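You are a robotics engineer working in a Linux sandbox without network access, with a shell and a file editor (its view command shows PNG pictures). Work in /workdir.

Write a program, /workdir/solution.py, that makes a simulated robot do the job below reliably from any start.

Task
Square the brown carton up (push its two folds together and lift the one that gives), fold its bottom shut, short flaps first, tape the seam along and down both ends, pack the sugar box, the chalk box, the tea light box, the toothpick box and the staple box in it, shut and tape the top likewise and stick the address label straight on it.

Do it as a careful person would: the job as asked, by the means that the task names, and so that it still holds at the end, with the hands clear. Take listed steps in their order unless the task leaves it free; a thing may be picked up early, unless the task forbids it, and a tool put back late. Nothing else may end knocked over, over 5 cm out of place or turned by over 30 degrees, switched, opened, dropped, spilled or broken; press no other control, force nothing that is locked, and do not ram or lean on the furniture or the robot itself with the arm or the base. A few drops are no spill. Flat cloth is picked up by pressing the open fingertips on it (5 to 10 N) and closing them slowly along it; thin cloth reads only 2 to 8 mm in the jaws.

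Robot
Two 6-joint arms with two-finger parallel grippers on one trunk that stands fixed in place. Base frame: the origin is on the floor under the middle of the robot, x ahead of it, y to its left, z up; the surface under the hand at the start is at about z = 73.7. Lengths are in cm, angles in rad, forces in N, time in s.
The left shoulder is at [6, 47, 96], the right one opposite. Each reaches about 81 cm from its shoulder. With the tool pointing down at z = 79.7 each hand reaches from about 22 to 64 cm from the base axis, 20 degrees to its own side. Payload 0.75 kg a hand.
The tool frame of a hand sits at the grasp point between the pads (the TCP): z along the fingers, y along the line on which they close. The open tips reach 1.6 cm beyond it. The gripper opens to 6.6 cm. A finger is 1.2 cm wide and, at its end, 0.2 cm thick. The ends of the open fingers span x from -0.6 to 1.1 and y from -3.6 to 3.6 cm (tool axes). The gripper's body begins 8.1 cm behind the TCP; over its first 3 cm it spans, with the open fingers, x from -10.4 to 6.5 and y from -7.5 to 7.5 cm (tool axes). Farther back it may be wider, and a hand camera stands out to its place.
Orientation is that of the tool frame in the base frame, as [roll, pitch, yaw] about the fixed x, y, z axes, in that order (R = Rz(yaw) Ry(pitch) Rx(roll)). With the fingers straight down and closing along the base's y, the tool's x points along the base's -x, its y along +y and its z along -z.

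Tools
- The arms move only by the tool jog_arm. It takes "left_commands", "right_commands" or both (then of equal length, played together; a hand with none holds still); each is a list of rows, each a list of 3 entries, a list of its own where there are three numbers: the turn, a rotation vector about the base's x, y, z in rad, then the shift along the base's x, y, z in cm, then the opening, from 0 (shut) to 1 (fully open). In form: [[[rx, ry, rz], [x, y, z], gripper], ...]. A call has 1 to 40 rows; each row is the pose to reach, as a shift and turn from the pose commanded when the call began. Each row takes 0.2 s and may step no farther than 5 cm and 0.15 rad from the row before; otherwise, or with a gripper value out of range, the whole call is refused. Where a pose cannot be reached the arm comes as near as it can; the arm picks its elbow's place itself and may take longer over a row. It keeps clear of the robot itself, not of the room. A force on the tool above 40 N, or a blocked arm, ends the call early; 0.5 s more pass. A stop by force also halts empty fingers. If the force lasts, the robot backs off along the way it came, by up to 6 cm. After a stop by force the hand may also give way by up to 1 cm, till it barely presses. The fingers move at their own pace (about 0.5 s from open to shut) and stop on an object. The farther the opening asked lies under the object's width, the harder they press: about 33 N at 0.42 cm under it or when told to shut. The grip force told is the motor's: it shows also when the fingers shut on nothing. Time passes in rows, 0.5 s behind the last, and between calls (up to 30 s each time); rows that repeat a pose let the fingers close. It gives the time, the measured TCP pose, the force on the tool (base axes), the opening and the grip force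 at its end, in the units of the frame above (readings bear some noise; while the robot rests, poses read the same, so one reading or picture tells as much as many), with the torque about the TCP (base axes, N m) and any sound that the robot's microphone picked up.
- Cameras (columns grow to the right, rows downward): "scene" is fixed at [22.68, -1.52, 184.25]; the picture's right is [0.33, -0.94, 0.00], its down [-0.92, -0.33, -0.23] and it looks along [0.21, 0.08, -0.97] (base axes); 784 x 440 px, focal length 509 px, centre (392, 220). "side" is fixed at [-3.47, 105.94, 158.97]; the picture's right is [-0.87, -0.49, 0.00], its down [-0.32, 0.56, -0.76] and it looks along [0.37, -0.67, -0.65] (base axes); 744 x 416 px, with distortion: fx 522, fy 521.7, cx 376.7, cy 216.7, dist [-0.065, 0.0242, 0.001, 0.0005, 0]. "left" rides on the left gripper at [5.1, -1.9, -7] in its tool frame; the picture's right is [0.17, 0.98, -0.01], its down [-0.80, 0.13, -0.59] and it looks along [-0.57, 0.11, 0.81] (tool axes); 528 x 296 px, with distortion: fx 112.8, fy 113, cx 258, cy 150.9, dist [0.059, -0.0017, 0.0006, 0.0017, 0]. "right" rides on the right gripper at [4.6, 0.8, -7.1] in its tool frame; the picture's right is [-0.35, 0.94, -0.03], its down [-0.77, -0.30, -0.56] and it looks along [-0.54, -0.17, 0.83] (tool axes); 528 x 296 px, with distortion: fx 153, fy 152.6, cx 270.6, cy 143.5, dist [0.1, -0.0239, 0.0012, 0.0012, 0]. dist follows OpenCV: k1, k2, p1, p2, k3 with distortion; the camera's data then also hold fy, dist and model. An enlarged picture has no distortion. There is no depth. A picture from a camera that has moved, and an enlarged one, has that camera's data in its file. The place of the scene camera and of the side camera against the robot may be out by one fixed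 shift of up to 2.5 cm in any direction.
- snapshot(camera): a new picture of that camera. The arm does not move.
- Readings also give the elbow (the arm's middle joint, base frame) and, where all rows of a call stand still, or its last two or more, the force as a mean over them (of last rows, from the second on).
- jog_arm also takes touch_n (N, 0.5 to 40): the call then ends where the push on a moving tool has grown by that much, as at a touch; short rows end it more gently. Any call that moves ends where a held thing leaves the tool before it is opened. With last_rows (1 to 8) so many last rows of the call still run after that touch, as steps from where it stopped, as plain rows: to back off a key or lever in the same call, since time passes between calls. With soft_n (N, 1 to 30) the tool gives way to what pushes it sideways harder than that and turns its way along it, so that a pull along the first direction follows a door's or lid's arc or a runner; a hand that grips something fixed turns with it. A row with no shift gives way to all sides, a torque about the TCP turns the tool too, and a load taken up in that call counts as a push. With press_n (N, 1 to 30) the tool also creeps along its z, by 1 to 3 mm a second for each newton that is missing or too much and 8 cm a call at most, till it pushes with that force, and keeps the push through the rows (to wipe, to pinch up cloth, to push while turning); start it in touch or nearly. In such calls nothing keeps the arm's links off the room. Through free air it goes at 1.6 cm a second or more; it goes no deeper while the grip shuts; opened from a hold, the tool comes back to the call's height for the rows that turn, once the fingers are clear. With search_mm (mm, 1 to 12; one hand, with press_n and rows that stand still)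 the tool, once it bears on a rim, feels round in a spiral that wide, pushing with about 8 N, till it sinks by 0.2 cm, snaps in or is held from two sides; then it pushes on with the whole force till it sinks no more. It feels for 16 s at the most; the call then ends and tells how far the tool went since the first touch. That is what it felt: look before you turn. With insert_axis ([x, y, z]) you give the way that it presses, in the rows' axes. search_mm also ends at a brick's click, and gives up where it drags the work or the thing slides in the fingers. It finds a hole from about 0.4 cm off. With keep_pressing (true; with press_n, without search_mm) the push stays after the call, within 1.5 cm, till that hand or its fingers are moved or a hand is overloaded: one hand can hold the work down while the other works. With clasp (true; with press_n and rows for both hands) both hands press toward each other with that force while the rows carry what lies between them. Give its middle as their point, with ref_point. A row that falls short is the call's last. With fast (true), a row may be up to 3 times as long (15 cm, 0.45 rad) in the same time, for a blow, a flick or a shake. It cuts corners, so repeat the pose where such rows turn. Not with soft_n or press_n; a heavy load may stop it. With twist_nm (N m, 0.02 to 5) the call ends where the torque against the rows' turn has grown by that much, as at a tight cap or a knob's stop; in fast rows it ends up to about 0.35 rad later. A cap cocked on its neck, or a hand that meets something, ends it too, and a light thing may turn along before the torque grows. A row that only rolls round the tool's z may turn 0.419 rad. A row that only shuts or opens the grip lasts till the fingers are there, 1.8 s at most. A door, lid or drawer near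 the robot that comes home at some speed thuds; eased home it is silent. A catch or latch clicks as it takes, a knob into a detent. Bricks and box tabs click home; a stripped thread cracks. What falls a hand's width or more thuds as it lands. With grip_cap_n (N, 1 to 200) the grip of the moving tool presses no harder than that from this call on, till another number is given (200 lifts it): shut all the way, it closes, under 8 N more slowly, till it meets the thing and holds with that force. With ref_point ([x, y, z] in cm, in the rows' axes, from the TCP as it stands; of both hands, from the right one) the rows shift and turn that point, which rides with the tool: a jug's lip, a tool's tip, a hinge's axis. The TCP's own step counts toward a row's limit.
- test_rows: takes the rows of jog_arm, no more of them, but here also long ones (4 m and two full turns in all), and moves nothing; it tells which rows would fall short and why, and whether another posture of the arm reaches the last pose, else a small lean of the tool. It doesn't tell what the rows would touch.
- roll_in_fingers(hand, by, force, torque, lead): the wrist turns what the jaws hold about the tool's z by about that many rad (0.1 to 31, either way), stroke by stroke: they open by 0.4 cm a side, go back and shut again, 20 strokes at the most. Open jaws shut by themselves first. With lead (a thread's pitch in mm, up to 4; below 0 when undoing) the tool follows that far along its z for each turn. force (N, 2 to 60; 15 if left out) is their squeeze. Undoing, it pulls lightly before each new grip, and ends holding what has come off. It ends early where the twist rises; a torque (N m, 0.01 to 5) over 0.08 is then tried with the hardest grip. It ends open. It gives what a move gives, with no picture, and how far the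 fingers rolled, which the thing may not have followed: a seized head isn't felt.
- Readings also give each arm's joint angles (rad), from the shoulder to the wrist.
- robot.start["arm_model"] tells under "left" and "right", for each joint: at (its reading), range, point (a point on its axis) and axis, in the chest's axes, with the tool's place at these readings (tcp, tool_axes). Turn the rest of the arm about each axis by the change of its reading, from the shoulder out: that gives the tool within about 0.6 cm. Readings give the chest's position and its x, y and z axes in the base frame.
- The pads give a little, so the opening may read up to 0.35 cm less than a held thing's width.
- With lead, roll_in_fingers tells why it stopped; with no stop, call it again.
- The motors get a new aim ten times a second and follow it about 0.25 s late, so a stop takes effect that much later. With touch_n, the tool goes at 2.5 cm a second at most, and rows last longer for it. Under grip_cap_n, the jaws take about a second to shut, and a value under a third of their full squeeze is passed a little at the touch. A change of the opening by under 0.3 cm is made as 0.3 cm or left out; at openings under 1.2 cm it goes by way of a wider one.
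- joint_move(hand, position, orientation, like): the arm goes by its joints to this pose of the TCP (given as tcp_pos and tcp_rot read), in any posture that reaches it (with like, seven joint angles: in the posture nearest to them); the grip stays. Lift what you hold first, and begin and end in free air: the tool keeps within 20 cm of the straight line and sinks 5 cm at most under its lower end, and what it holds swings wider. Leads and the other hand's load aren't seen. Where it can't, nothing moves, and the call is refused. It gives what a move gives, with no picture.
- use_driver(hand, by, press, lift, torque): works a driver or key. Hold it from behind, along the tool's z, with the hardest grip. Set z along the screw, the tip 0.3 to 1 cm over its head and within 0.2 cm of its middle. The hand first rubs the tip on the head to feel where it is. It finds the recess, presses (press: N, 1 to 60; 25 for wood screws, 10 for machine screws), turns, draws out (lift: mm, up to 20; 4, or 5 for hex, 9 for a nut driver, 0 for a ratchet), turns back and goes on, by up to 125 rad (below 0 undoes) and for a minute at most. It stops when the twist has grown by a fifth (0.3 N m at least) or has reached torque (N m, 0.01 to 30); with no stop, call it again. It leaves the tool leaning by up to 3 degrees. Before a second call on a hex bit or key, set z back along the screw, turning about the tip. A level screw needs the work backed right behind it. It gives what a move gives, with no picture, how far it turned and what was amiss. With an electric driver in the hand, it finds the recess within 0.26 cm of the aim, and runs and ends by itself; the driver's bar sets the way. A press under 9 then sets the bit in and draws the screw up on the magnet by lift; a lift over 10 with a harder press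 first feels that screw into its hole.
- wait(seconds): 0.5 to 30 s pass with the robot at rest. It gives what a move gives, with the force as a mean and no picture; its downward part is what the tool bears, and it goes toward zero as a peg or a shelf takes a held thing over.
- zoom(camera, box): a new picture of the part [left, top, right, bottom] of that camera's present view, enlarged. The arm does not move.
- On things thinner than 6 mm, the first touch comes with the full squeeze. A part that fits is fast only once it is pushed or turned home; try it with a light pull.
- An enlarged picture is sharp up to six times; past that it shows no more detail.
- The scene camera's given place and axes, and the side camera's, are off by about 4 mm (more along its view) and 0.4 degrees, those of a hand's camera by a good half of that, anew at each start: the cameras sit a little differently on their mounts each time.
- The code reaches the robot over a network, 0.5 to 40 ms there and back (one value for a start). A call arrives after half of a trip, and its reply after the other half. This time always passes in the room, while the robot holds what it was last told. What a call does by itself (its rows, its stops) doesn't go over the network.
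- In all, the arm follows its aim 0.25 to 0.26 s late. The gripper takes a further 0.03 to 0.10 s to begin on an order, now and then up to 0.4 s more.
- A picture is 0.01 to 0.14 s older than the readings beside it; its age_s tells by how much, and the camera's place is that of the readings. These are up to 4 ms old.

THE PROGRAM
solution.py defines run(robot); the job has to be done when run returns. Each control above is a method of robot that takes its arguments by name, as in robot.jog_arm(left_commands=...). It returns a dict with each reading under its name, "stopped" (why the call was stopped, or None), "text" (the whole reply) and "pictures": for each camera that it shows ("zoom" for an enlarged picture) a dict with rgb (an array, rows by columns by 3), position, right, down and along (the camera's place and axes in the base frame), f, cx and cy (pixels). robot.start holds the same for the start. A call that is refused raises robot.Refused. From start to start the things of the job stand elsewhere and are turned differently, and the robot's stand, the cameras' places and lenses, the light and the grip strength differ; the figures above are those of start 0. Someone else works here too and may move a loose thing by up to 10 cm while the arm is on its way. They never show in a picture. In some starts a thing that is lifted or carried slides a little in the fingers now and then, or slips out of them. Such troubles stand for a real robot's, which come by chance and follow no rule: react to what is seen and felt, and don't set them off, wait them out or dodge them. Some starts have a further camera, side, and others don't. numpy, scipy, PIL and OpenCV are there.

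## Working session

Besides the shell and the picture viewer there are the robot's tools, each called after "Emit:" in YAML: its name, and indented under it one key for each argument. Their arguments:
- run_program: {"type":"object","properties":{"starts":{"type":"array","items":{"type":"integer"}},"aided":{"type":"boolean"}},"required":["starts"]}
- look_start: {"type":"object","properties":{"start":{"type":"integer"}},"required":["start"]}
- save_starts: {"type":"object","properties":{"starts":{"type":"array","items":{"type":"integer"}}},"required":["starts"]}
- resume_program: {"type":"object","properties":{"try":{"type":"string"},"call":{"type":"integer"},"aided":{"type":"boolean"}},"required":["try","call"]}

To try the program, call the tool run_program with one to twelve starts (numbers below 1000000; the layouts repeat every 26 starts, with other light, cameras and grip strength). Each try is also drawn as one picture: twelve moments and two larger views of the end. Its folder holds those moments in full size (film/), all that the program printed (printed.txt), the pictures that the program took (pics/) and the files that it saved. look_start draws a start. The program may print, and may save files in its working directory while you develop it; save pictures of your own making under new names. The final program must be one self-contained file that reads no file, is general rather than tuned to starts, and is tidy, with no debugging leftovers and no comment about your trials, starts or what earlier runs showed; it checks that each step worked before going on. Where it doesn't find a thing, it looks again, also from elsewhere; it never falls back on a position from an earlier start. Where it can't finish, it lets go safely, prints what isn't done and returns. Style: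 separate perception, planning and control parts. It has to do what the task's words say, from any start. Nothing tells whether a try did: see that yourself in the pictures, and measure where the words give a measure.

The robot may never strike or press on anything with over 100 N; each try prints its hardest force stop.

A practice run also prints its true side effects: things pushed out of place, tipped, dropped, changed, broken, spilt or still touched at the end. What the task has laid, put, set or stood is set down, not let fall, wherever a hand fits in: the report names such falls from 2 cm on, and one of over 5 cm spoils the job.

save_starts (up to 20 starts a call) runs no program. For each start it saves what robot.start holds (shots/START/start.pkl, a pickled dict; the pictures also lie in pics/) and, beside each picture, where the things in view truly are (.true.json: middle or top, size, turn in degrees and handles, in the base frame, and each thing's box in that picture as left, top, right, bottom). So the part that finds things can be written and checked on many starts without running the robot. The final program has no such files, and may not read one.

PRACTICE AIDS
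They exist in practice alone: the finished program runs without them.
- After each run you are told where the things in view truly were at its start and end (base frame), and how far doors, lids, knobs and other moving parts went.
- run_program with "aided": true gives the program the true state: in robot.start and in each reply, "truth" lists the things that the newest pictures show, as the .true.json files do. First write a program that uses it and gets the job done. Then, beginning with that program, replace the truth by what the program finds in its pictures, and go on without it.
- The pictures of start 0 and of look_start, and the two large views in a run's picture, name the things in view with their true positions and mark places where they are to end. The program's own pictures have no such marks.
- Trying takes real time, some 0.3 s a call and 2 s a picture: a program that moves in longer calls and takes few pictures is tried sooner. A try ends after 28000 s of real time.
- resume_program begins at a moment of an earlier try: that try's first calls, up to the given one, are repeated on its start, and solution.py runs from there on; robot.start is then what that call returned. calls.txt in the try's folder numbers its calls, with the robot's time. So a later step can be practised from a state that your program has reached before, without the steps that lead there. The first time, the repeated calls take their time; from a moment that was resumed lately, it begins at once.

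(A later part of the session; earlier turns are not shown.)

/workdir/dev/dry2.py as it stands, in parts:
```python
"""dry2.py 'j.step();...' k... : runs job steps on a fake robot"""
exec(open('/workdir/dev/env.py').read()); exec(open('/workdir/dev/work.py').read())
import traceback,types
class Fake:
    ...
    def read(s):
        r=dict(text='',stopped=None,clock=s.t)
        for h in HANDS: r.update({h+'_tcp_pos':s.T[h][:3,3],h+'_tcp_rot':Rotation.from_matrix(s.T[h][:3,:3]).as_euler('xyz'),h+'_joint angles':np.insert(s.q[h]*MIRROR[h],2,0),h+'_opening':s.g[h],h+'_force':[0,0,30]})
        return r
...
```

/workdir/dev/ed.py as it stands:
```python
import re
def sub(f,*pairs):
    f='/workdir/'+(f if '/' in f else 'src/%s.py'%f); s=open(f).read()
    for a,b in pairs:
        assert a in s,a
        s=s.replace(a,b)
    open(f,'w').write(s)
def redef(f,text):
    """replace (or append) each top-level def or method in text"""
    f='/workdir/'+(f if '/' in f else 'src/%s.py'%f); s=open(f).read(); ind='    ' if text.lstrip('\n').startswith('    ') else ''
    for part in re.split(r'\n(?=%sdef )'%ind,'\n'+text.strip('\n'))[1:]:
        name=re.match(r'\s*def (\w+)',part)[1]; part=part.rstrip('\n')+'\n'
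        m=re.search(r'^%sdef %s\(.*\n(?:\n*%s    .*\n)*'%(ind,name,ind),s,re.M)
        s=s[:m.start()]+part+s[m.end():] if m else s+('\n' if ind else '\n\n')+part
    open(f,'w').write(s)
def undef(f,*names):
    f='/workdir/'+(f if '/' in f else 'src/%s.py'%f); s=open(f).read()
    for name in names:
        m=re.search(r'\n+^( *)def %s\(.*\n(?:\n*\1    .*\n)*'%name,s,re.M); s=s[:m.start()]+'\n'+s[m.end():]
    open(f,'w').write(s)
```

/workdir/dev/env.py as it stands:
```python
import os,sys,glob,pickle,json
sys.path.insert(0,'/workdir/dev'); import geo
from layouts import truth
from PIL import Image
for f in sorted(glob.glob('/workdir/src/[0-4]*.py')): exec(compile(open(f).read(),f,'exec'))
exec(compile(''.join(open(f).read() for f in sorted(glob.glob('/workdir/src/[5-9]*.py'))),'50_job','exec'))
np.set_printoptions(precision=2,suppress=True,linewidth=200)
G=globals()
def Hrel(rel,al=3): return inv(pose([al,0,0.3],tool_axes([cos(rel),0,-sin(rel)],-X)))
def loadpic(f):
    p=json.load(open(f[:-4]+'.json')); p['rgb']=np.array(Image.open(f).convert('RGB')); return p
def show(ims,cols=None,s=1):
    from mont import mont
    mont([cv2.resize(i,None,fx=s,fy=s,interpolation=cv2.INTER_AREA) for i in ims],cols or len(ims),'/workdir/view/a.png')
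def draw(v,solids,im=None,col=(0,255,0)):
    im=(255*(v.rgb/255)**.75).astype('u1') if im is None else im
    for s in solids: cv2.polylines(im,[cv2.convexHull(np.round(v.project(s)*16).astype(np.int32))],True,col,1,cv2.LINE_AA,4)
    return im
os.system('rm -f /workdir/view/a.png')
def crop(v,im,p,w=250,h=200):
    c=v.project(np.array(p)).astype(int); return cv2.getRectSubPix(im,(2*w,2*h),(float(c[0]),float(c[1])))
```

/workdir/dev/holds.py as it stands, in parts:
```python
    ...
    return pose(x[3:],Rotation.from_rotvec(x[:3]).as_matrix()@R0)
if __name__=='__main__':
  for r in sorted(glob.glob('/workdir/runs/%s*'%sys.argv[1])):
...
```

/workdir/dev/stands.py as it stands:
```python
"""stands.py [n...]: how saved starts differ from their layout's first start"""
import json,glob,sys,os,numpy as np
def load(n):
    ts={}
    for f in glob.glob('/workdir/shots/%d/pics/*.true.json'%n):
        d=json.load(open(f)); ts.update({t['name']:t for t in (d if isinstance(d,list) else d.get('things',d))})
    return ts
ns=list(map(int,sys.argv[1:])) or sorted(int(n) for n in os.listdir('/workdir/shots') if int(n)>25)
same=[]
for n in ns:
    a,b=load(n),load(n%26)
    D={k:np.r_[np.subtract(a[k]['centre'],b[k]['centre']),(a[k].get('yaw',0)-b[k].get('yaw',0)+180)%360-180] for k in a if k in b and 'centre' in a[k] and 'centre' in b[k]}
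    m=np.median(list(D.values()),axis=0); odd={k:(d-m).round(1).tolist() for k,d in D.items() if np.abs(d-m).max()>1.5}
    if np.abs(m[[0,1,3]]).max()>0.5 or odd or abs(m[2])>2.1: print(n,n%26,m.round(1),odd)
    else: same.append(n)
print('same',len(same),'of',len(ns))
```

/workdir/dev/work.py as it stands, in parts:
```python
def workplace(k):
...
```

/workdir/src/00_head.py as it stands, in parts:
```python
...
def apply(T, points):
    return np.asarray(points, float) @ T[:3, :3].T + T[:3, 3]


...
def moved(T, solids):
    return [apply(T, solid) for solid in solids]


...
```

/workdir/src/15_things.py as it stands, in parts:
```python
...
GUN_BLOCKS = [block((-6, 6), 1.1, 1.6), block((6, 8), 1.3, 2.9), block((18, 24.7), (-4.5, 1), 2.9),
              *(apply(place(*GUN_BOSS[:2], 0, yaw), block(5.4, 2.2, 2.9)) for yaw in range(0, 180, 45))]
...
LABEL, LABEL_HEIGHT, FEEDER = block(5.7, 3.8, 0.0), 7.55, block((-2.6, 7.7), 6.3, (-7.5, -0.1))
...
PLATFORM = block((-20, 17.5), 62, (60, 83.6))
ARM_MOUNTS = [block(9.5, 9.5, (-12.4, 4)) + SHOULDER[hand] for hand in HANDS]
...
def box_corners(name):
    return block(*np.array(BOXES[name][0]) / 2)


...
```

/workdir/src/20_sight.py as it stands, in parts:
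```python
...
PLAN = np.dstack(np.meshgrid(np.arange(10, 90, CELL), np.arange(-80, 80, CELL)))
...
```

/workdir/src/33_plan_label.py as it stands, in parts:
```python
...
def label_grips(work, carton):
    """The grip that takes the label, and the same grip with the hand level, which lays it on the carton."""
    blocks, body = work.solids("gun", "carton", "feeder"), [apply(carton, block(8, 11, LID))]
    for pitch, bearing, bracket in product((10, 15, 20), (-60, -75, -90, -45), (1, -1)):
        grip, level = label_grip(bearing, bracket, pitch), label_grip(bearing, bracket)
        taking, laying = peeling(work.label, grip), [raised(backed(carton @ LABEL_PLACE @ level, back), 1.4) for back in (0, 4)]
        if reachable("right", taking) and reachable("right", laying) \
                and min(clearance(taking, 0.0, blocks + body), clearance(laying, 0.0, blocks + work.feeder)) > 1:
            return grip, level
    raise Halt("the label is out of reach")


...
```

Emit:
save_starts:
  starts: [81,82,83,84,85,86,87,88,89,90,91,92,93,94,95,96,97,98,99,100]

```text
shots/81: start.pkl, pics/000_scene.true.json, pics/000_right.true.json, pics/000_left.true.json, pics/000_side.true.json
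shots/82: start.pkl, pics/000_scene.true.json, pics/000_right.true.json, pics/000_left.true.json, pics/000_side.true.json
shots/83: start.pkl, pics/000_scene.true.json, pics/000_right.true.json, pics/000_left.true.json, pics/000_side.true.json
shots/84: start.pkl, pics/000_scene.true.json, pics/000_right.true.json, pics/000_left.true.json, pics/000_side.true.json
shots/85: start.pkl, pics/000_scene.true.json, pics/000_right.true.json, pics/000_left.true.json, pics/000_side.true.json
shots/86: start.pkl, pics/000_scene.true.json, pics/000_right.true.json, pics/000_left.true.json, pics/000_side.true.json
shots/87: start.pkl, pics/000_scene.true.json, pics/000_right.true.json, pics/000_left.true.json, pics/000_side.true.json
shots/88: start.pkl, pics/000_scene.true.json, pics/000_right.true.json, pics/000_left.true.json, pics/000_side.true.json
shots/89: start.pkl, pics/000_scene.true.json, pics/000_right.true.json, pics/000_left.true.json, pics/000_side.true.json
shots/90: start.pkl, pics/000_scene.true.json, pics/000_right.true.json, pics/000_left.true.json, pics/000_side.true.json
shots/91: start.pkl, pics/000_scene.true.json, pics/000_right.true.json, pics/000_left.true.json, pics/000_side.true.json
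shots/92: start.pkl, pics/000_scene.true.json, pics/000_right.true.json, pics/000_left.true.json, pics/000_side.true.json
shots/93: start.pkl, pics/000_scene.true.json, pics/000_right.true.json, pics/000_left.true.json, pics/000_side.true.json
shots/94: start.pkl, pics/000_scene.true.json, pics/000_right.true.json, pics/000_left.true.json, pics/000_side.true.json
shots/95: start.pkl, pics/000_scene.true.json, pics/000_right.true.json, pics/000_left.true.json, pics/000_side.true.json
shots/96: start.pkl, pics/000_scene.true.json, pics/000_right.true.json, pics/000_left.true.json, pics/000_side.true.json
shots/97: start.pkl, pics/000_scene.true.json, pics/000_right.true.json, pics/000_left.true.json, pics/000_side.true.json
shots/98: start.pkl, pics/000_scene.true.json, pics/000_right.true.json, pics/000_left.true.json, pics/000_side.true.json
shots/99: start.pkl, pics/000_scene.true.json, pics/000_right.true.json, pics/000_left.true.json, pics/000_side.true.json
shots/100: start.pkl, pics/000_scene.true.json, pics/000_right.true.json, pics/000_left.true.json, pics/000_side.true.json
```

Emit:
save_starts:
  starts: [101,102,103,104,105,106,107,108,109,110,111,112,113,114,115,116,117,118,119,120]

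```text
shots/101: start.pkl, pics/000_scene.true.json, pics/000_right.true.json, pics/000_left.true.json, pics/000_side.true.json
shots/102: start.pkl, pics/000_scene.true.json, pics/000_right.true.json, pics/000_left.true.json, pics/000_side.true.json
shots/103: start.pkl, pics/000_scene.true.json, pics/000_right.true.json, pics/000_left.true.json, pics/000_side.true.json
shots/104: start.pkl, pics/000_scene.true.json, pics/000_right.true.json, pics/000_left.true.json, pics/000_side.true.json
shots/105: start.pkl, pics/000_scene.true.json, pics/000_right.true.json, pics/000_left.true.json, pics/000_side.true.json
shots/106: start.pkl, pics/000_scene.true.json, pics/000_right.true.json, pics/000_left.true.json, pics/000_side.true.json
shots/107: start.pkl, pics/000_scene.true.json, pics/000_right.true.json, pics/000_left.true.json, pics/000_side.true.json
shots/108: start.pkl, pics/000_scene.true.json, pics/000_right.true.json, pics/000_left.true.json, pics/000_side.true.json
shots/109: start.pkl, pics/000_scene.true.json, pics/000_right.true.json, pics/000_left.true.json, pics/000_side.true.json
shots/110: start.pkl, pics/000_scene.true.json, pics/000_right.true.json, pics/000_left.true.json, pics/000_side.true.json
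shots/111: start.pkl, pics/000_scene.true.json, pics/000_right.true.json, pics/000_left.true.json, pics/000_side.true.json
shots/112: start.pkl, pics/000_scene.true.json, pics/000_right.true.json, pics/000_left.true.json, pics/000_side.true.json
shots/113: start.pkl, pics/000_scene.true.json, pics/000_right.true.json, pics/000_left.true.json, pics/000_side.true.json
shots/114: start.pkl, pics/000_scene.true.json, pics/000_right.true.json, pics/000_left.true.json, pics/000_side.true.json
shots/115: start.pkl, pics/000_scene.true.json, pics/000_right.true.json, pics/000_left.true.json, pics/000_side.true.json
shots/116: start.pkl, pics/000_scene.true.json, pics/000_right.true.json, pics/000_left.true.json, pics/000_side.true.json
shots/117: start.pkl, pics/000_scene.true.json, pics/000_right.true.json, pics/000_left.true.json, pics/000_side.true.json
shots/118: start.pkl, pics/000_scene.true.json, pics/000_right.true.json, pics/000_left.true.json, pics/000_side.true.json
shots/119: start.pkl, pics/000_scene.true.json, pics/000_right.true.json, pics/000_left.true.json, pics/000_side.true.json
shots/120: start.pkl, pics/000_scene.true.json, pics/000_right.true.json, pics/000_left.true.json, pics/000_side.true.json
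```

Emit:
save_starts:
  starts: [121,122,123,124,125,126,127,128,129,130,131,132,133,134,135,136,137,138,139,140]

```text
shots/121: start.pkl, pics/000_scene.true.json, pics/000_right.true.json, pics/000_left.true.json, pics/000_side.true.json
shots/122: start.pkl, pics/000_scene.true.json, pics/000_right.true.json, pics/000_left.true.json, pics/000_side.true.json
shots/123: start.pkl, pics/000_scene.true.json, pics/000_right.true.json, pics/000_left.true.json, pics/000_side.true.json
shots/124: start.pkl, pics/000_scene.true.json, pics/000_right.true.json, pics/000_left.true.json, pics/000_side.true.json
shots/125: start.pkl, pics/000_scene.true.json, pics/000_right.true.json, pics/000_left.true.json, pics/000_side.true.json
shots/126: start.pkl, pics/000_scene.true.json, pics/000_right.true.json, pics/000_left.true.json, pics/000_side.true.json
shots/127: start.pkl, pics/000_scene.true.json, pics/000_right.true.json, pics/000_left.true.json, pics/000_side.true.json
shots/128: start.pkl, pics/000_scene.true.json, pics/000_right.true.json, pics/000_left.true.json, pics/000_side.true.json
shots/129: start.pkl, pics/000_scene.true.json, pics/000_right.true.json, pics/000_left.true.json, pics/000_side.true.json
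shots/130: start.pkl, pics/000_scene.true.json, pics/000_right.true.json, pics/000_left.true.json, pics/000_side.true.json
shots/131: start.pkl, pics/000_scene.true.json, pics/000_right.true.json, pics/000_left.true.json, pics/000_side.true.json
shots/132: start.pkl, pics/000_scene.true.json, pics/000_right.true.json, pics/000_left.true.json, pics/000_side.true.json
shots/133: start.pkl, pics/000_scene.true.json, pics/000_right.true.json, pics/000_left.true.json, pics/000_side.true.json
shots/134: start.pkl, pics/000_scene.true.json, pics/000_right.true.json, pics/000_left.true.json, pics/000_side.true.json
shots/135: start.pkl, pics/000_scene.true.json, pics/000_right.true.json, pics/000_left.true.json, pics/000_side.true.json
shots/136: start.pkl, pics/000_scene.true.json, pics/000_right.true.json, pics/000_left.true.json, pics/000_side.true.json
shots/137: start.pkl, pics/000_scene.true.json, pics/000_right.true.json, pics/000_left.true.json, pics/000_side.true.json
shots/138: start.pkl, pics/000_scene.true.json, pics/000_right.true.json, pics/000_left.true.json, pics/000_side.true.json
shots/139: start.pkl, pics/000_scene.true.json, pics/000_right.true.json, pics/000_left.true.json, pics/000_side.true.json
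shots/140: start.pkl, pics/000_scene.true.json, pics/000_right.true.json, pics/000_left.true.json, pics/000_side.true.json
```

```bash
cd /workdir && python3 dev/stands.py | sort -k2,2n; cat dev/work.py dev/dry_more.py
```

```text
131 1 [ 4.2 -5.7 -1.2  0. ] {}
110 6 [ 4.9 -0.9  0.4  0. ] {}
111 7 [ -3.9 -14.5   1.1   0. ] {}
137 7 [ -3.8 -14.5   0.7   0. ] {}
33 7 [ -3.8 -14.5   1.1   0. ] {}
59 7 [ -3.9 -14.5   1.7   0. ] {}
85 7 [ -3.8 -14.5   1.1   0. ] {}
86 8 [5.8 4.1 1.8 0. ] {}
114 10 [-5.1 -4.9 -1.   0. ] {}
140 10 [-5.1 -4.9 -0.6  0. ] {}
36 10 [-5.1 -4.9 -1.5  0. ] {}
62 10 [-5.1 -4.9 -1.6  0. ] {}
88 10 [-5.1 -4.9 -0.4  0. ] {}
116 12 [-6.3  9.3 -1.   0. ] {}
38 12 [-6.3  9.3 -1.   0. ] {}
64 12 [-6.3  9.3 -0.6  0. ] {}
90 12 [-6.3  9.3 -1.7  0. ] {}
92 14 [ 3.1 -4.8  1.7 45. ] {'brown carton': [1.7, 0.2, 0.1, 0.0], 'sugar box': [-9.0, 11.2, 0.0, 0.0], 'chalk box': [-31.4, -3.2, -0.0, 0.0], 'tea light box': [-11.4, 1.2, 0.0, 0.0], 'toothpick box': [-21.0, 0.4, 0.0, 0.0], 'staple box': [-15.2, -7.5, 0.0, 0.0], 'address label': [38.6, 9.2, 0.0, 0.0], 'brown carton left bottom flap': [0.6, -6.6, 0.0, -45.0], 'brown carton front bottom flap': [2.9, -6.4, 0.1, -45.0], 'brown carton left wall': [-0.6, -0.1, 0.0, -45.0], 'brown carton back bottom flap': [14.2, -4.6, -0.0, -45.0], 'brown carton back wall': [13.0, 2.2, -0.0, -45.0]}
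41 15 [-2.9 19.8 -1.   0. ] {}
67 15 [-2.9 19.8 -0.4  0. ] {}
93 15 [-2.9 19.8 -0.5  0. ] {}
126 22 [-5.1 -4.9 -1.2  0. ] {}
48 22 [-5.1 -4.9 -1.1  0. ] {}
49 23 [9.8 2.2 0.7 0. ] {}
same 76 of 100
def workplace(k):
    f='/tmp/wp%d.pkl'%k
    if os.path.exists(f): d,F=pickle.load(open(f,'rb')); w=Workplace(); w.__dict__.update(d); return w,F
    t=truth(k); i=t['brown carton inside']; F=place(*apply(place(*i['top'],i['yaw']),[7.5,4.45,-7.85]),i['yaw']+90); w=Workplace(); w.table=z=F[2,3]
    w.boxes={n:place(*t[n]['centre'],t[n]['yaw']) for n in BOXES}; w.carton=[apply(F,FLAT_CARTON)]
    w.label=place(*t['address label']['centre'],t['address label']['yaw']+90); w.feeder=[apply(w.label,FEEDER)]
    v=View(loadpic(glob.glob('/workdir/shots/%d/pics/*scene.png'%k)[0]))
    w.top=outline_mask([PLAN[(cv2.morphologyEx((v.plan(v.colour['table']*(v.light>.85),z)>.5).astype('u1'),cv2.MORPH_OPEN,np.ones((15,15)))>0)&(PLAN[...,0]>21)]]); w.sign=find_sign(v,z,w.top>outline_mask([apply(T,box_corners(n)*1.8) for n,T in w.boxes.items()]))
    g=t.get('red tape gun'); w.gun=place(*g['handles'][0],g['yaw']) if g else find_gun(v,z)
    if w.gun is None: print('(no gun %d)'%k); w.gun=F@place(-5,-33,2.9,0)
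    pickle.dump((w.__dict__,F),open(f,'wb')); return w,F
_pf=Job.push_folds
Job.push_folds=lambda s,st,steps:(_pf(s,st,steps),-steps[-1][0]/25)[1]

fit_held_gun=lambda v,t,h:pose([1.1,0,0])@gun_grip(99)
def upright(j,foot=12.65):
    j.foot=foot; j.carton=place(*BENCH[:2],j.work.table+foot,45); j.work.carton=moved(j.carton,carton_panels((50,85,50,85),foot>7))

Job.look_over_table=lambda s:s.park()
Job.seek=lambda s,name,find:{'tape gun':s.work.gun,'label':s.work.label,**s.work.boxes}[name]
fit_lying_gun=lambda v,g:g; fit_label=lambda v,g:g
def whole(j):
    for f in list(STEPS.values())[1:]: f(j)
Arms.overshoot=lambda s,h:0*Z
Arms.heard=lambda s:'rip'
Job.spot_box=lambda s,n,v:s.work.boxes[n]
_tb=Job.take_box
def _tb2(s,n,**k):
    h=_tb(s,n,**k); s.arms.reading['left_opening']=6; return h
Job.take_box=_tb2
_mg=Job.move_gun
Job.move_gun=lambda s,*a:(print('LIFT%d'%len(a),end=' '),_mg(s,*a))[1]
tape_contrast=box_showing=lambda *a:1
Job.holds_gun=lambda s:s.gun_hold is not None
```

```bash
cd /workdir
python3 - <<'E'
exec(open('/workdir/dev/ed.py').read())
sub('33_plan_label',("for pitch, bearing, bracket in product((10, 15, 20), (-60, -75, -90, -45), (1, -1)):","for room, pitch, bearing, bracket in product((1, 0), (10, 15, 20), (-60, -75, -90, -45, -95, -100), (1, -1)):"),("blocks + work.feeder)) > 1:","blocks + work.feeder)) > room:"))
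E
(python3 dev/dry2.py 'whole(j)' 131 110 33 86 36 > /tmp/d1.txt 2>&1 & python3 dev/dry2.py 'whole(j)' 38 92 41 48 49 > /tmp/d2.txt 2>&1; wait); cat /tmp/d1.txt /tmp/d2.txt | cut -c1-420
```

```text
h4 h9 131 488 calls 1264s
h5 110 479 calls 1241s
h6 33 501 calls 1307s peel_label/r/hit=0.1
h21 86 485 calls 1261s
(no gun 36)
b12 36 476 calls 1245s
Trying again: there is no place where the carton can be taped.
Trying again: there is no place where the carton can be taped.
FAIL [('whole', 12), ('tape_top', 926), ('tape', 771), ('persist', 80), ('tape_seam', 759), ('first', 82)] Halt: there is no place where the carton can be taped
38 325 calls 869s
LIFT1 h7 Trying again: the label is out of reach.
Trying again: the label is out of reach.
Trying again: the label is out of reach.
FAIL [('whole', 12), ('stick_label', 933), ('persist', 80), ('peel_label', 835), ('label_grips', 28)] Halt: the label is out of reach
92 441 calls 1145s upend/r/jump#84=(array([-1.55,  0.15,  1.69]), array([-0.93,  0.2 ,  1.08]))
Trying again: there is no place where the carton can be taped.
Trying again: there is no place where the carton can be taped.
FAIL [('whole', 12), ('tape_top', 926), ('tape', 771), ('persist', 80), ('tape_seam', 759), ('first', 82)] Halt: there is no place where the carton can be taped
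41 324 calls 871s
(no gun 48)
b8 48 462 calls 1206s lift_gun/r/hit=0.1
h3 LIFT0 49 489 calls 1270s
```

```bash
cd /workdir && cat src/32_plan_tape.py src/52_job_tape.py
```

```text
GUN_GRIP, GUN_GAP, GUN_WEIGHT, GUN_BALANCE = np.array([4.3, 0.0, -0.4]), 4.8, 3.0, np.array([12.0, 1.0, 0.0])
TAPING_HOLD = pose([5.2, 0, 0], tool_axes([cos(100), 0, -sin(100)], -X))
ON_WALL, ON_LID = HALF_LENGTH + BOARD + ROLLER_RADIUS, LID + ROLLER_RADIUS


def gun_grip(angle, yaw=0, aside=0.0):
    """The tool's pose in the gun's frame, with the fingers at an angle to the way from the handle to the roller."""
    return pose(GUN_GRIP + 0.15 * aside * Y, rot(X, -7 * aside) @ rot(Z, yaw) @ tool_axes([cos(angle), 0, -sin(angle)], -X))


def gun_lift(work, gun, torque=LIFTING_TORQUE):
    """The right hand's path from the handle of the lying gun up to where the gun hangs free; None if it is out of reach."""
    def path(aside, angle, yaw):
        grip, hanging = gun @ gun_grip(angle, yaw, aside), raised(gun @ pose(3 * aside * Y) @ gun_grip(60, yaw), 12)
        return [grip, blend(grip, hanging, 0.5), hanging, raised(hanging, 14)]

    paths = [path(*how) for how in product((0, 1, -1, 1.8, -1.8), (80, 60), (0, 6, -6, 12, -12))]
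    paths = [path
             for path in paths if reachable("right", path, (GUN_WEIGHT / 2, TIP), torque=torque - 0.3) and handy("right", path[0])
             and reachable("right", path[-1:], gun_burden(gun_grip(25)), torque=torque)]
    return max(paths, key=lambda path: min(0.9, clearance(path[:3], GUN_GAP, work.solids("gun", "table"))), default=None)


def free_to_lift(work, gun, room=0.8, torque=10.2):
    """Whether the right hand has the room and the strength to take a gun that lies so."""
    path = gun_lift(work, gun, torque)
    return bool(path) and clearance(path, GUN_GAP, work.solids("gun", "table")) > room


def aloft(bearing, pitch):
    """The right hand high over the table, pitched up from pointing down toward its bracket's bearing."""
    return pose([42, -32, 106 + pitch / 9], rot(Z, bearing) @ rot(Y, -pitch) @ DOWN)


def rolling(y, z, lean, skew=0):
    """The gun in the carton's frame, its roller over the seam and its handle leaning toward +y."""
    return at([0, y, z], rot(Y, skew) @ rot(X, -lean) @ np.column_stack([-Z, -Y, -X]), ROLLER)


def rolled(*points):
    """Poses of the gun, in fine steps, through points that each give y, z, lean and skew."""
    steps = [np.linspace(a, b, int(abs(b[2] - a[2]) / 9) + 2)[1:] for a, b in zip(points, points[1:])]
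    return [rolling(*point) for point in np.vstack([points[:1], *steps])]


def first_leg(work, carton, hold, room):
    """Points up the end wall at which the tape begins, with the gun as square to it as may be; None if the hand lacks the room."""
    for lean, skew in product((-80, -66, -61), (0, 7, 14)):
        leg = [(-ON_WALL, 2.5 + up, max(-80, lean - 2.5 * up), skew) for up in (0, 1.8, 3.5)]
        guns = [carton @ pose(-back * Y) @ rolling(*point) for point in leg for back in (0, 1.8)]
        if apply(guns[0], GUN_ROLL)[:, 2].min() > work.table + 0.7 \
                and reachable("right", [gun @ hold for gun in guns], gun_burden(hold)) \
                and clearance([gun @ hold for gun in guns], 2.0, work.solids("carton", "table", "gun"), gun_load(hold)) > room:
            return leg
    return None


def seam_hold(carton, up):
    """The open left hand with a fingertip on each long flap, near the seam's end."""
    def held(yaw, up):
        return carton @ at([0, 7.5, LID + up], rot(Z, yaw) @ tool_axes([0, -1, -1], -Z), [-0.6, 0, 1.6])

    return held(max((-22, -26, -30, -14, -6), key=lambda yaw: min(0.06, best_margin("left", [held(yaw, z) for z in (12, 5, 0)]))),
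                up)


def wall_push(out, up=0.0):
    """The open left hand with its fingertips at the end wall."""
    return at([0, HALF_LENGTH + BOARD + out, up + 1.5], tool_axes([0, -sin(28), -cos(28)], Z), [-0.6, 0, 1.6])


def lid_hold(carton, up, aside=5.8):
    """The shut left hand on the far long flap, leaning away from the seam and, the farther off the carton is, toward its shoulder."""
    slant = np.interp(np.linalg.norm((carton[:3, 3] - SHOULDER["left"])[:2]), [69, 75], [34, 48])
    R = rot(Y, 23 + slant / 2) @ tool_axes([0, -sin(slant), -cos(slant)],
                                           Z) @ rot(Z, 27)  # on edge: a flat fingertip cuts into the card
    return carton @ at([aside, 1 + aside, LID + up], R, [1.1, 0, 1.6])


def gun_burden(hold):
    return GUN_WEIGHT, apply(inv(hold), GUN_BALANCE)


def gun_load(hold):
    return [apply(inv(hold), lattice(GUN_BLOCKS, 3))]


def gun_spots(work, home, room=()):
    """Free places, the nearest to a home first, where the gun can lie and be taken again."""
    points, blocks = lattice(GUN_BLOCKS, 2.5), work.solids("gun", "table")
    options = sorted(product(range(-24, 19, 2), range(-36, 13, 2), range(-60, 61, 12)),
                     key=lambda how: np.hypot(*how[:2]) + abs(how[2]) / 8)
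    for x, y, turn in options:
        spot = pose([x, y, 0]) @ home @ GUN_MIDDLE @ place(0, 0, 0, turn) @ inv(GUN_MIDDLE)
        if distance(apply(spot, points), blocks) > 0.8 and distance(apply(spot, points), work.carton + list(room)) > 1.5 \
                and work.bears(moved(spot, [GUN_ROLL, GUN_ROLLER])) and free_to_lift(work, spot) \
                and clearance(gun_lift(work, spot), GUN_GAP, work.carton) > 2.5:
            yield spot


def tearing_off(tool, carton):
    """The right hand's way up from the carton's second end and back over it, on which the outstretched arm need not rise."""
    wrist = apply(tool, -HAND_LENGTH * Z)
    path = [pose(wrist, rot(carton[:3, 1], -angle)) @ pose(-wrist) @ tool for angle in range(8, 41, 8)]
    return path + [swung("right", path[-1], -by * carton[:3, 1]) for by in (5, 10, 15)]


def last_leg(work, carton, hold, room, torque):
    """Points from over the seam's end round the edge and down the end wall; None if the hand lacks the room or the strength."""
    for skew, lean in product((4, 8, 12, 16), (96, 91, 86)):
        leg = [(11, ON_LID + 1.2, 14, 0), (13.6, 7.2, 60, skew), (ON_WALL + 1, 5, lean, skew), (ON_WALL, 5, lean, skew),
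               (ON_WALL, 1.8, lean, skew)]
        path = [carton @ rolling(*point) @ hold for point in [(-1, ON_LID, 10, 0), *leg]]
        if clearance([raised(path[-1], -0.6)], 2.0, work.solids("carton", "gun"), gun_load(hold)) > room \
                and reachable("right", path, gun_burden(hold), torque=torque):
            return leg
    return None


def finishing_place(work, carton, hold):
    """The nearest place to which the carton can be pushed so that the gun reaches down its second end; None if there is none."""
    body, others = lattice([block(8, 11, LID)], 3), work.solids("carton", "table", "gun")
    goals = [carton @ pose(rot(Z, curve * far / 2) @ (-far * Y), rot(Z, curve * far)) for curve in (0, -0.3, 0.3, -0.6)
             for far in range(2, 25)]
    goals = [goal
             for goal in goals if distance(apply(goal, body), others) > 1.2 and clearance([lid_hold(goal, 0)], 0.0, others) > 1
             and reachable("left", [lid_hold(goal, 3), lid_hold(goal, -2, 2)])]
    return next((goal for torque, goal in product((10.2, 10.5, 10.8), goals) if last_leg(work, goal, hold, 1.5, torque)), None)


def starting_places(work, carton):
    """Places for the carton, the nearest first, at which the tape can be begun and from which it can be finished."""
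    places = [place(x, y, carton[2, 3], yaw) for x, y, yaw in product((36.8, 38.5), (1, 3.3, 5.6, 8), (45, 40, 35, 52, 59))]
    for T in [carton] + sorted(places, key=lambda T: apart(T, carton)):
        if first_leg(work, T, TAPING_HOLD, 1.5 if T is carton else 2.5) and finishing_place(work, T, TAPING_HOLD) is not None:
            yield T


def inward_lift(work, gun, path):
    """The lifting path with the gun nearly level and, as far as the table under it is free, slanting away from the table's edge."""
    points, blocks = apply(gun, lattice(GUN_BLOCKS, 2.5)), work.solids("gun", "table")
    drifts = sorted((far * rot(Z, bearing) @ X for far, bearing in product((14, 10, 6, 3), range(-75, 76, 15))),
                    key=lambda drift: -drift[0])
    drifts = [drift for drift in drifts
              if all(distance(points + share * drift, blocks) > min(1.5, distance(points, blocks)) for share in (0.2, 0.5, 1))]
    for drift, tilt in product(drifts + [0 * X], (20, 0)):
        slanted = [pose(share * drift) @ T @ nudged(0, 0, 0, 0, tilt * min(1, 3 * share), 0)
                   for T, share in zip(path, (0, 0.1, 0.4, 1))]
        steps = [blend(A, B, share) for A, B in zip(slanted, slanted[1:]) for share in (0.25, 0.5, 0.75, 1)]
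        if reachable("right", steps, gun_burden(gun_grip(30)), 0.22) and clearance(slanted[1:], 2.0, blocks) > 1.5:
            return slanted
    return path


def gun_tracks(work, goal):
    """Free ways over the table, the straightest first, along which the gun can slide to a goal."""
    points, blocks, shares = lattice(GUN_BLOCKS, 2.5), work.solids("gun", "table"), np.linspace(0, 1, 13)
    straight = [blend(work.gun @ GUN_MIDDLE, goal @ GUN_MIDDLE, share) @ inv(GUN_MIDDLE) for share in shares]
    for bulge in sorted(product(range(-12, 13, 4), range(-12, 13, 4), [0]), key=np.linalg.norm):
        track = [pose(np.multiply(bulge, 4 * share * (1 - share))) @ T for share, T in zip(shares, straight)]
        rooms = [distance(apply(T, points), blocks) for T in track]
        if min(rooms) > min(1.2, rooms[0], rooms[-1]) - 0.1 and work.bears([apply(track[6], GUN_HUB)]):
            yield track


def gun_slide(work, goal):
    """The path on which the right hand slides the gun to a goal, by its handle or by the boss on its hub; None if there is none."""
    by_handle = [gun_grip(angle, 0, aside) for aside, angle in product((0, 1, -1), (80, 60))]
    by_boss = [at(GUN_BOSS + (0.85 * sin(pitch) - 0.4) * Z, rot(Z, turn) @ rot(Y, -pitch) @ DOWN)
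               for pitch, turn in product((0, 10, 20), range(0, 360, 30))]
    for (margin, holds), track in product(((0.15, by_handle + by_boss), (0.02, by_handle)), islice(gun_tracks(work, goal), 4)):
        for hold in holds:
            path = [backed(track[0] @ hold, 7), *(T @ hold for T in track), backed(track[-1] @ hold, 7)]
            if reachable("right", path, margin=margin) and clearance(path, GUN_GAP, work.solids("gun", "table")) > 0.6:
                return path
    return None

    # Handling the tape gun

    def holds_gun(self):
        return 1.6 < self.arms.opening("right") < 3.1

    def hold_gun(self, grip):
        """Notes the tool's pose in the frame of the gun that it holds."""
        self.gun_hold = grip
        self.arms.burden["right"], self.arms.contact["right"] = gun_burden(grip), apply(inv(grip), ROLLER)

    def slide_gun(self, goals):
        """Slides the lying gun to the first of the goals to which its way is free. False if there is none."""
        arms = self.arms
        path = next(filter(None, (gun_slide(self.work, goal) for goal in islice(goals, 20))), None)
        if path:
            arms.gap["right"] = GUN_GAP
            self.travel(right=path)
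            arms.settle("right")
            arms.go("right", raised(path[1], 0.8), speed=4)
            check(arms.overshoot("right")[2] < 1, "the fingers came down on the tape gun")
            arms.bear("right", 12, 0.7)
            arms.go("right", gap=0, hold=4, grip_cap_n=15)
            arms.go("right", [raised(T, arms.aim["right"][2, 3] - path[1][2, 3]) for T in path[1:-1]], speed=5, turn=15)
            arms.go("right", gap=GUN_GAP, hold=2)
            arms.go("right", path[-1], grip_cap_n=200)
        return bool(path)

    def free_gun(self):
        """Slides the gun to where it can be lifted, if it lies hemmed in or too far off. True if it was slid."""
        work = self.work
        return not free_to_lift(work, work.gun, 0.2, LIFTING_TORQUE) and self.slide_gun(gun_spots(work, work.gun))

    def reach_for_gun(self):
        """Brings the right fingers down beside the gun's handle. Returns the path that lifts the gun, or None if it lies elsewhere."""
        arms, work = self.arms, self.work
        self.locate_gun()
        if self.free_gun():
            return None
        path = gun_lift(work, work.gun) or gun_lift(work, work.gun, HOLDING_TORQUE)
        check(path, "the tape gun is out of reach")
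        arms.gap["right"] = GUN_GAP
        self.travel(right=[backed(path[0], 8), *path])
        arms.settle("right")
        seen = fit_lying_gun(self.sight.from_hand("right"), work.gun)
        if seen is None or apart(seen, work.gun) > 2:
            return None
        path = [pose((apply(seen, GUN_GRIP) - apply(work.gun, GUN_GRIP)) / 2) @ T for T in path]
        arms.go("right", [backed(path[0], 6), backed(path[0], 1.8)], speed=6)
        if arms.overshoot("right")[2] < 1:
            return path
        arms.go("right", backed(path[0], 8))
        return None

    def lift_gun(self):
        arms = self.arms
        path = first(filter(None, (self.reach_for_gun() for _ in range(5))), "the tape gun is not where it was seen")
        arms.go("right", path[0], speed=6)
        arms.go("right", gap=0, hold=4, grip_cap_n=15)
        check(self.holds_gun(), "the tape gun's handle was missed")
        path = inward_lift(self.work, self.work.gun, path)
        self.work.gun, self.gun_seat = None, TAPING_HOLD
        self.hold_gun(TAPING_HOLD)
        arms.go("right", path[1:], speed=8)
        check(self.holds_gun(), "the tape gun has slipped out")

    def take_gun(self):
        """Lifts the tape gun and lets it swing in the fingers till it hangs across them."""
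        self.lift_gun()
        self.travel(right=[aloft(25, 20)])
        self.travel(right=[aloft(25, 90), aloft(25, 140)])
        self.arms.go("right", aloft(25, 137), hold=3)
        self.arms.go("right", hold=2, grip_cap_n=200)

    def held_gun(self):
        return self.arms.pose("right") @ inv(self.gun_hold)

    def roller(self):
        return apply(inv(self.carton) @ self.held_gun(), ROLLER)

    def see_held_gun(self):
        """Finds how the gun sits in the fingers now."""
        check(self.holds_gun(), "the tape gun has slipped out")
        hold = fit_held_gun(self.sight.look(moved(self.held_gun(), GUN_BLOCKS)), self.arms.pose("right"), self.gun_seat)
        if hold is not None:
            self.hold_gun(hold)

    def lay_gun(self, room):
        """Lays the gun that hangs from the fingers on the table, near its home but outside some room."""
        spot = first(gun_spots(self.work, self.gun_home, room), "there is no free place for the tape gun")
        arms, path = self.arms, gun_lift(self.work, spot)[::-1]
        self.hold_gun(gun_grip(25))
        self.travel(right=path, load=gun_load(self.gun_hold))
        arms.go("right", path[1], speed=8)
        arms.burden["right"], arms.contact["right"] = (0.0, TIP), TIP
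        with suppress(Halt):
            arms.go("right", [path[2], raised(path[3], 0.4)], speed=6, grip_cap_n=12)
        if arms.overshoot("right")[2] > 0.8:
            arms.go("right", raised(arms.pose("right"), 0.3), speed=4)
        self.work.gun, self.gun_hold = spot, None
        arms.go("right", gap=GUN_GAP, hold=3)
        arms.go("right", backed(arms.aim["right"], 8), grip_cap_n=200)
        self.park()

    def move_gun(self, room=()):
        self.lift_gun()
        self.lay_gun(room)

    def put_gun(self, room=()):
        self.travel(right=[aloft(25, 90)])
        self.travel(right=[aloft(25, 20)])
        self.lay_gun(room)

    # Taping

    def taping(self, *points):
        return [self.carton @ gun @ self.gun_hold for gun in rolled(*points)]

    def roll(self, *points, push=0 * Z, speed=8):
        """Moves the gun through the points. True if tape was heard to come off the roll."""
        self.arms.go("right", self.taping(*points), push=self.carton[:3, :3] @ push, speed=speed, turn=20)
        return "rip" in self.arms.heard()

    def stick(self, points, inward, force, spare=0):
        """Feeds the roller in till it bears and the tape takes, and rolls it through the points.

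        So many last points are spare, for when no tape has run till then. Returns the point where the roller ends.
        """
        def pressed(point):
            return np.add(point, [*(depth * inward[1:]), 0, 0])

        arms, way = self.arms, self.carton[:3, :3] @ inward
        depth, taken, heard = -0.7, False, []
        while True:
            check(depth < 3, "the tape gun's roller found no hold")
            taken |= self.roll(pressed(points[0]), push=force * inward, speed=3) or arms.force("right") @ way < -9
            slack = arms.overshoot("right") @ way
            depth += max(0.3, slack)
            if slack < (0.3 if taken else -1.2):
                break
        needed = len(points) - spare - 2
        for start, end in zip(points, points[1:]):
            heard.append(self.roll(pressed(start), pressed(end), push=1.1 * force * inward, speed=2.5))
            depth += np.clip(arms.overshoot("right") @ way, 0, 0.7) + 0.3 * (not heard[-1])
            if len(heard) > needed and sum(heard) >= needed:
                return end
        raise Halt("the tape did not stick")

    def roll_along(self, start, end):
        self.roll((start, ON_LID + 0.8, 10, 0), speed=3)
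        self.stick([(y, ON_LID, 10, 0) for y in np.linspace(start, end, 4)], -Z, 8)

    def press_lid(self, aside):
        self.arms.go("left", [lid_hold(self.carton, up, aside) for up in (3, 0)], push=0 * Z, speed=8)
        self.arms.go("left", push=-18 * Z)
        self.arms.bear("left", 15)

    def tape_first_half(self):
        """Holds the long flaps shut and tapes up the first end and along to the middle of the seam."""
        arms, carton, leg = self.arms, self.carton, first_leg(self.work, self.carton, self.gun_hold, 1.0)
        check(leg, "the tape gun has no room at the carton's first end")
        above = (-17, 14, -35, leg[0][3])
        arms.gap["left"] = FULL_OPENING
        self.travel(left=[seam_hold(carton, 10), seam_hold(carton, 0)], right=self.taping(above, leg[0]))
        arms.go("left", seam_hold(carton, 2), push=-8 * Z, speed=6)
        arms.go("left", seam_hold(carton, -0.4), push=-18 * Z, speed=3)
        self.roll(above, np.add(leg[0], [-2.5, 3, 0, 0]))
        self.see_carton(SHUT)
        self.see_held_gun()
        check(travel_time(self.gun_hold, TAPING_HOLD, 2.2, 20) < 1, "the tape gun has slid in the fingers")
        self.gun_seat = pose(self.gun_hold[:3, 3], TAPING_HOLD[:3, :3])
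        self.roll(np.add(leg[0], [-1.5, 0.3, 0, 0]))
        top = self.stick(leg + [np.add(leg[-1], [0, up, -2.5 * up, 0]) for up in (1, 2, 3)], Y, 5, 3)
        self.roll(np.add(top, [-0.8, -0.5, 0, 0]), speed=3)
        self.roll(np.add(top, [-0.8, 0, 0, 0]), (-ON_WALL - 0.5, 7, -30, 0), (-8.5, ON_LID + 1.2, 10, 0))
        self.see_held_gun()
        self.roll_along(-8.5, -0.5)

    def tape_second_half(self):
        """Brings the carton to where the gun reaches its second end, tapes on and down that end, and tears the tape off."""
        arms, middle, leg = self.arms, self.roller()[1] + 1, None
        self.roll((middle - 1, ON_LID + 1.8, 10, 0))
        arms.go("left", seam_hold(self.carton, 1.5), push=0 * Z, speed=6)
        arms.go("left", pose(8 * self.carton[:3, 1]) @ seam_hold(self.carton, 12))
        self.travel(left=[self.carton @ wall_push(7, 14), self.carton @ wall_push(0), lid_hold(self.carton, 0)])
        for _ in range(3):
            if leg is None:
                goal = finishing_place(self.work, self.carton, self.gun_hold)
                check(goal is not None, "there is no place where the tape gun reaches the carton's second end")
                self.push_carton(goal)
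                leg = last_leg(self.work, self.carton, self.gun_hold, 0.8, HOLDING_TORQUE)
        check(leg, "the carton could not be pushed into the tape gun's reach")
        self.press_lid(5.8)
        self.roll_along(middle, 9.8)
        arms.go("left", lid_hold(self.carton, 2), push=0 * Z, speed=6)
        arms.shift("left", self.carton[:3, :3] @ [3, -4, 1])
        self.roll(*leg[:3])
        self.press_lid(2)
        self.see_held_gun()
        self.roll(leg[2])
        self.stick([*np.linspace(*leg[3:], 3), np.add(leg[-1], [0, -0.6, 0, 0])], -Y, 5, 1)
        with suppress(FellShort):
            self.roll(np.add(leg[-1], [1, 0.6, 0, 0]), speed=4)
        arms.go("left", lid_hold(self.carton, 2, 2), push=0 * Z, speed=6)
        arms.go("left", lid_hold(self.carton, 20, 12))
        self.park("left")
        arms.go("right", tearing_off(arms.aim["right"], self.carton), speed=8)
        arms.draw_in("right")

    def tape_seam(self):
        self.see_carton(FOLDED)
        start = first(starting_places(self.work, self.carton), "there is no place where the carton can be taped")
        if start is not self.carton:
            self.slide_carton(start, FOLDED)
        self.take_gun()
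        self.tape_first_half()
        self.tape_second_half()
        self.travel(right=[aloft(25, 90)])
        self.see_carton(SHUT)

    def tape(self, room):
        """Tapes the seam and lays the gun down, outside the room that the next step needs."""
        for _ in range(2):
            self.persist(self.tape_seam)
            self.persist(lambda: self.holds_gun() and self.put_gun(room()), self.locate_gun)
            self.see_carton(SHUT)
            if tape_contrast(self.sight.look(self.work.carton), self.carton) > 0.06:
                return
        raise Halt("no tape shows on the seam")
```

```bash
cd /workdir && cat > dev/plan.py <<'E'
"""plan.py k... : plan views of starts -> view/a.png"""
exec(open('/workdir/dev/env.py').read()); exec(open('/workdir/dev/work.py').read())
def planview(w,title='',extra=()):
    S=3; im=np.full((100*S,170*S,3),255,'u1'); P=lambda p:np.c_[(85-p[:,1])*S,(95-p[:,0])*S].astype(np.int32)
    cv2.fillConvexPoly(im,cv2.convexHull(P(PLAN[w.top>0])),(235,235,235))
    def poly(s,c): cv2.polylines(im,[cv2.convexHull(P(s))],True,c,1)
    for s in [PLATFORM,*ARM_MOUNTS]: poly(s,(0,0,0))
    for s in w.carton: poly(s,(150,90,0))
    for s in w.sign: poly(s,(200,0,200))
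    for s in w.feeder: poly(s,(0,0,255))
    poly(apply(w.label,LABEL),(0,200,255))
    for s in moved(w.gun,GUN_BLOCKS): poly(s,(255,0,0))
    for n,T in w.boxes.items(): poly(apply(T,box_corners(n)),(0,150,0))
    for s in extra: poly(s,(120,120,120))
    cv2.putText(im,title,(5,20),0,.6,(0,0,0),2); return im
if __name__=='__main__':
    ims=[planview(workplace(int(k))[0],k) for k in sys.argv[1:]]
    while len(ims)%3: ims.append(ims[0]*0+255)
    cv2.imwrite('/workdir/view/a.png',np.vstack([np.hstack(ims[i:i+3]) for i in range(0,len(ims),3)])[...,::-1])
E
python3 dev/plan.py 38 41 92 49 33 36
```

```text
(no output)
```

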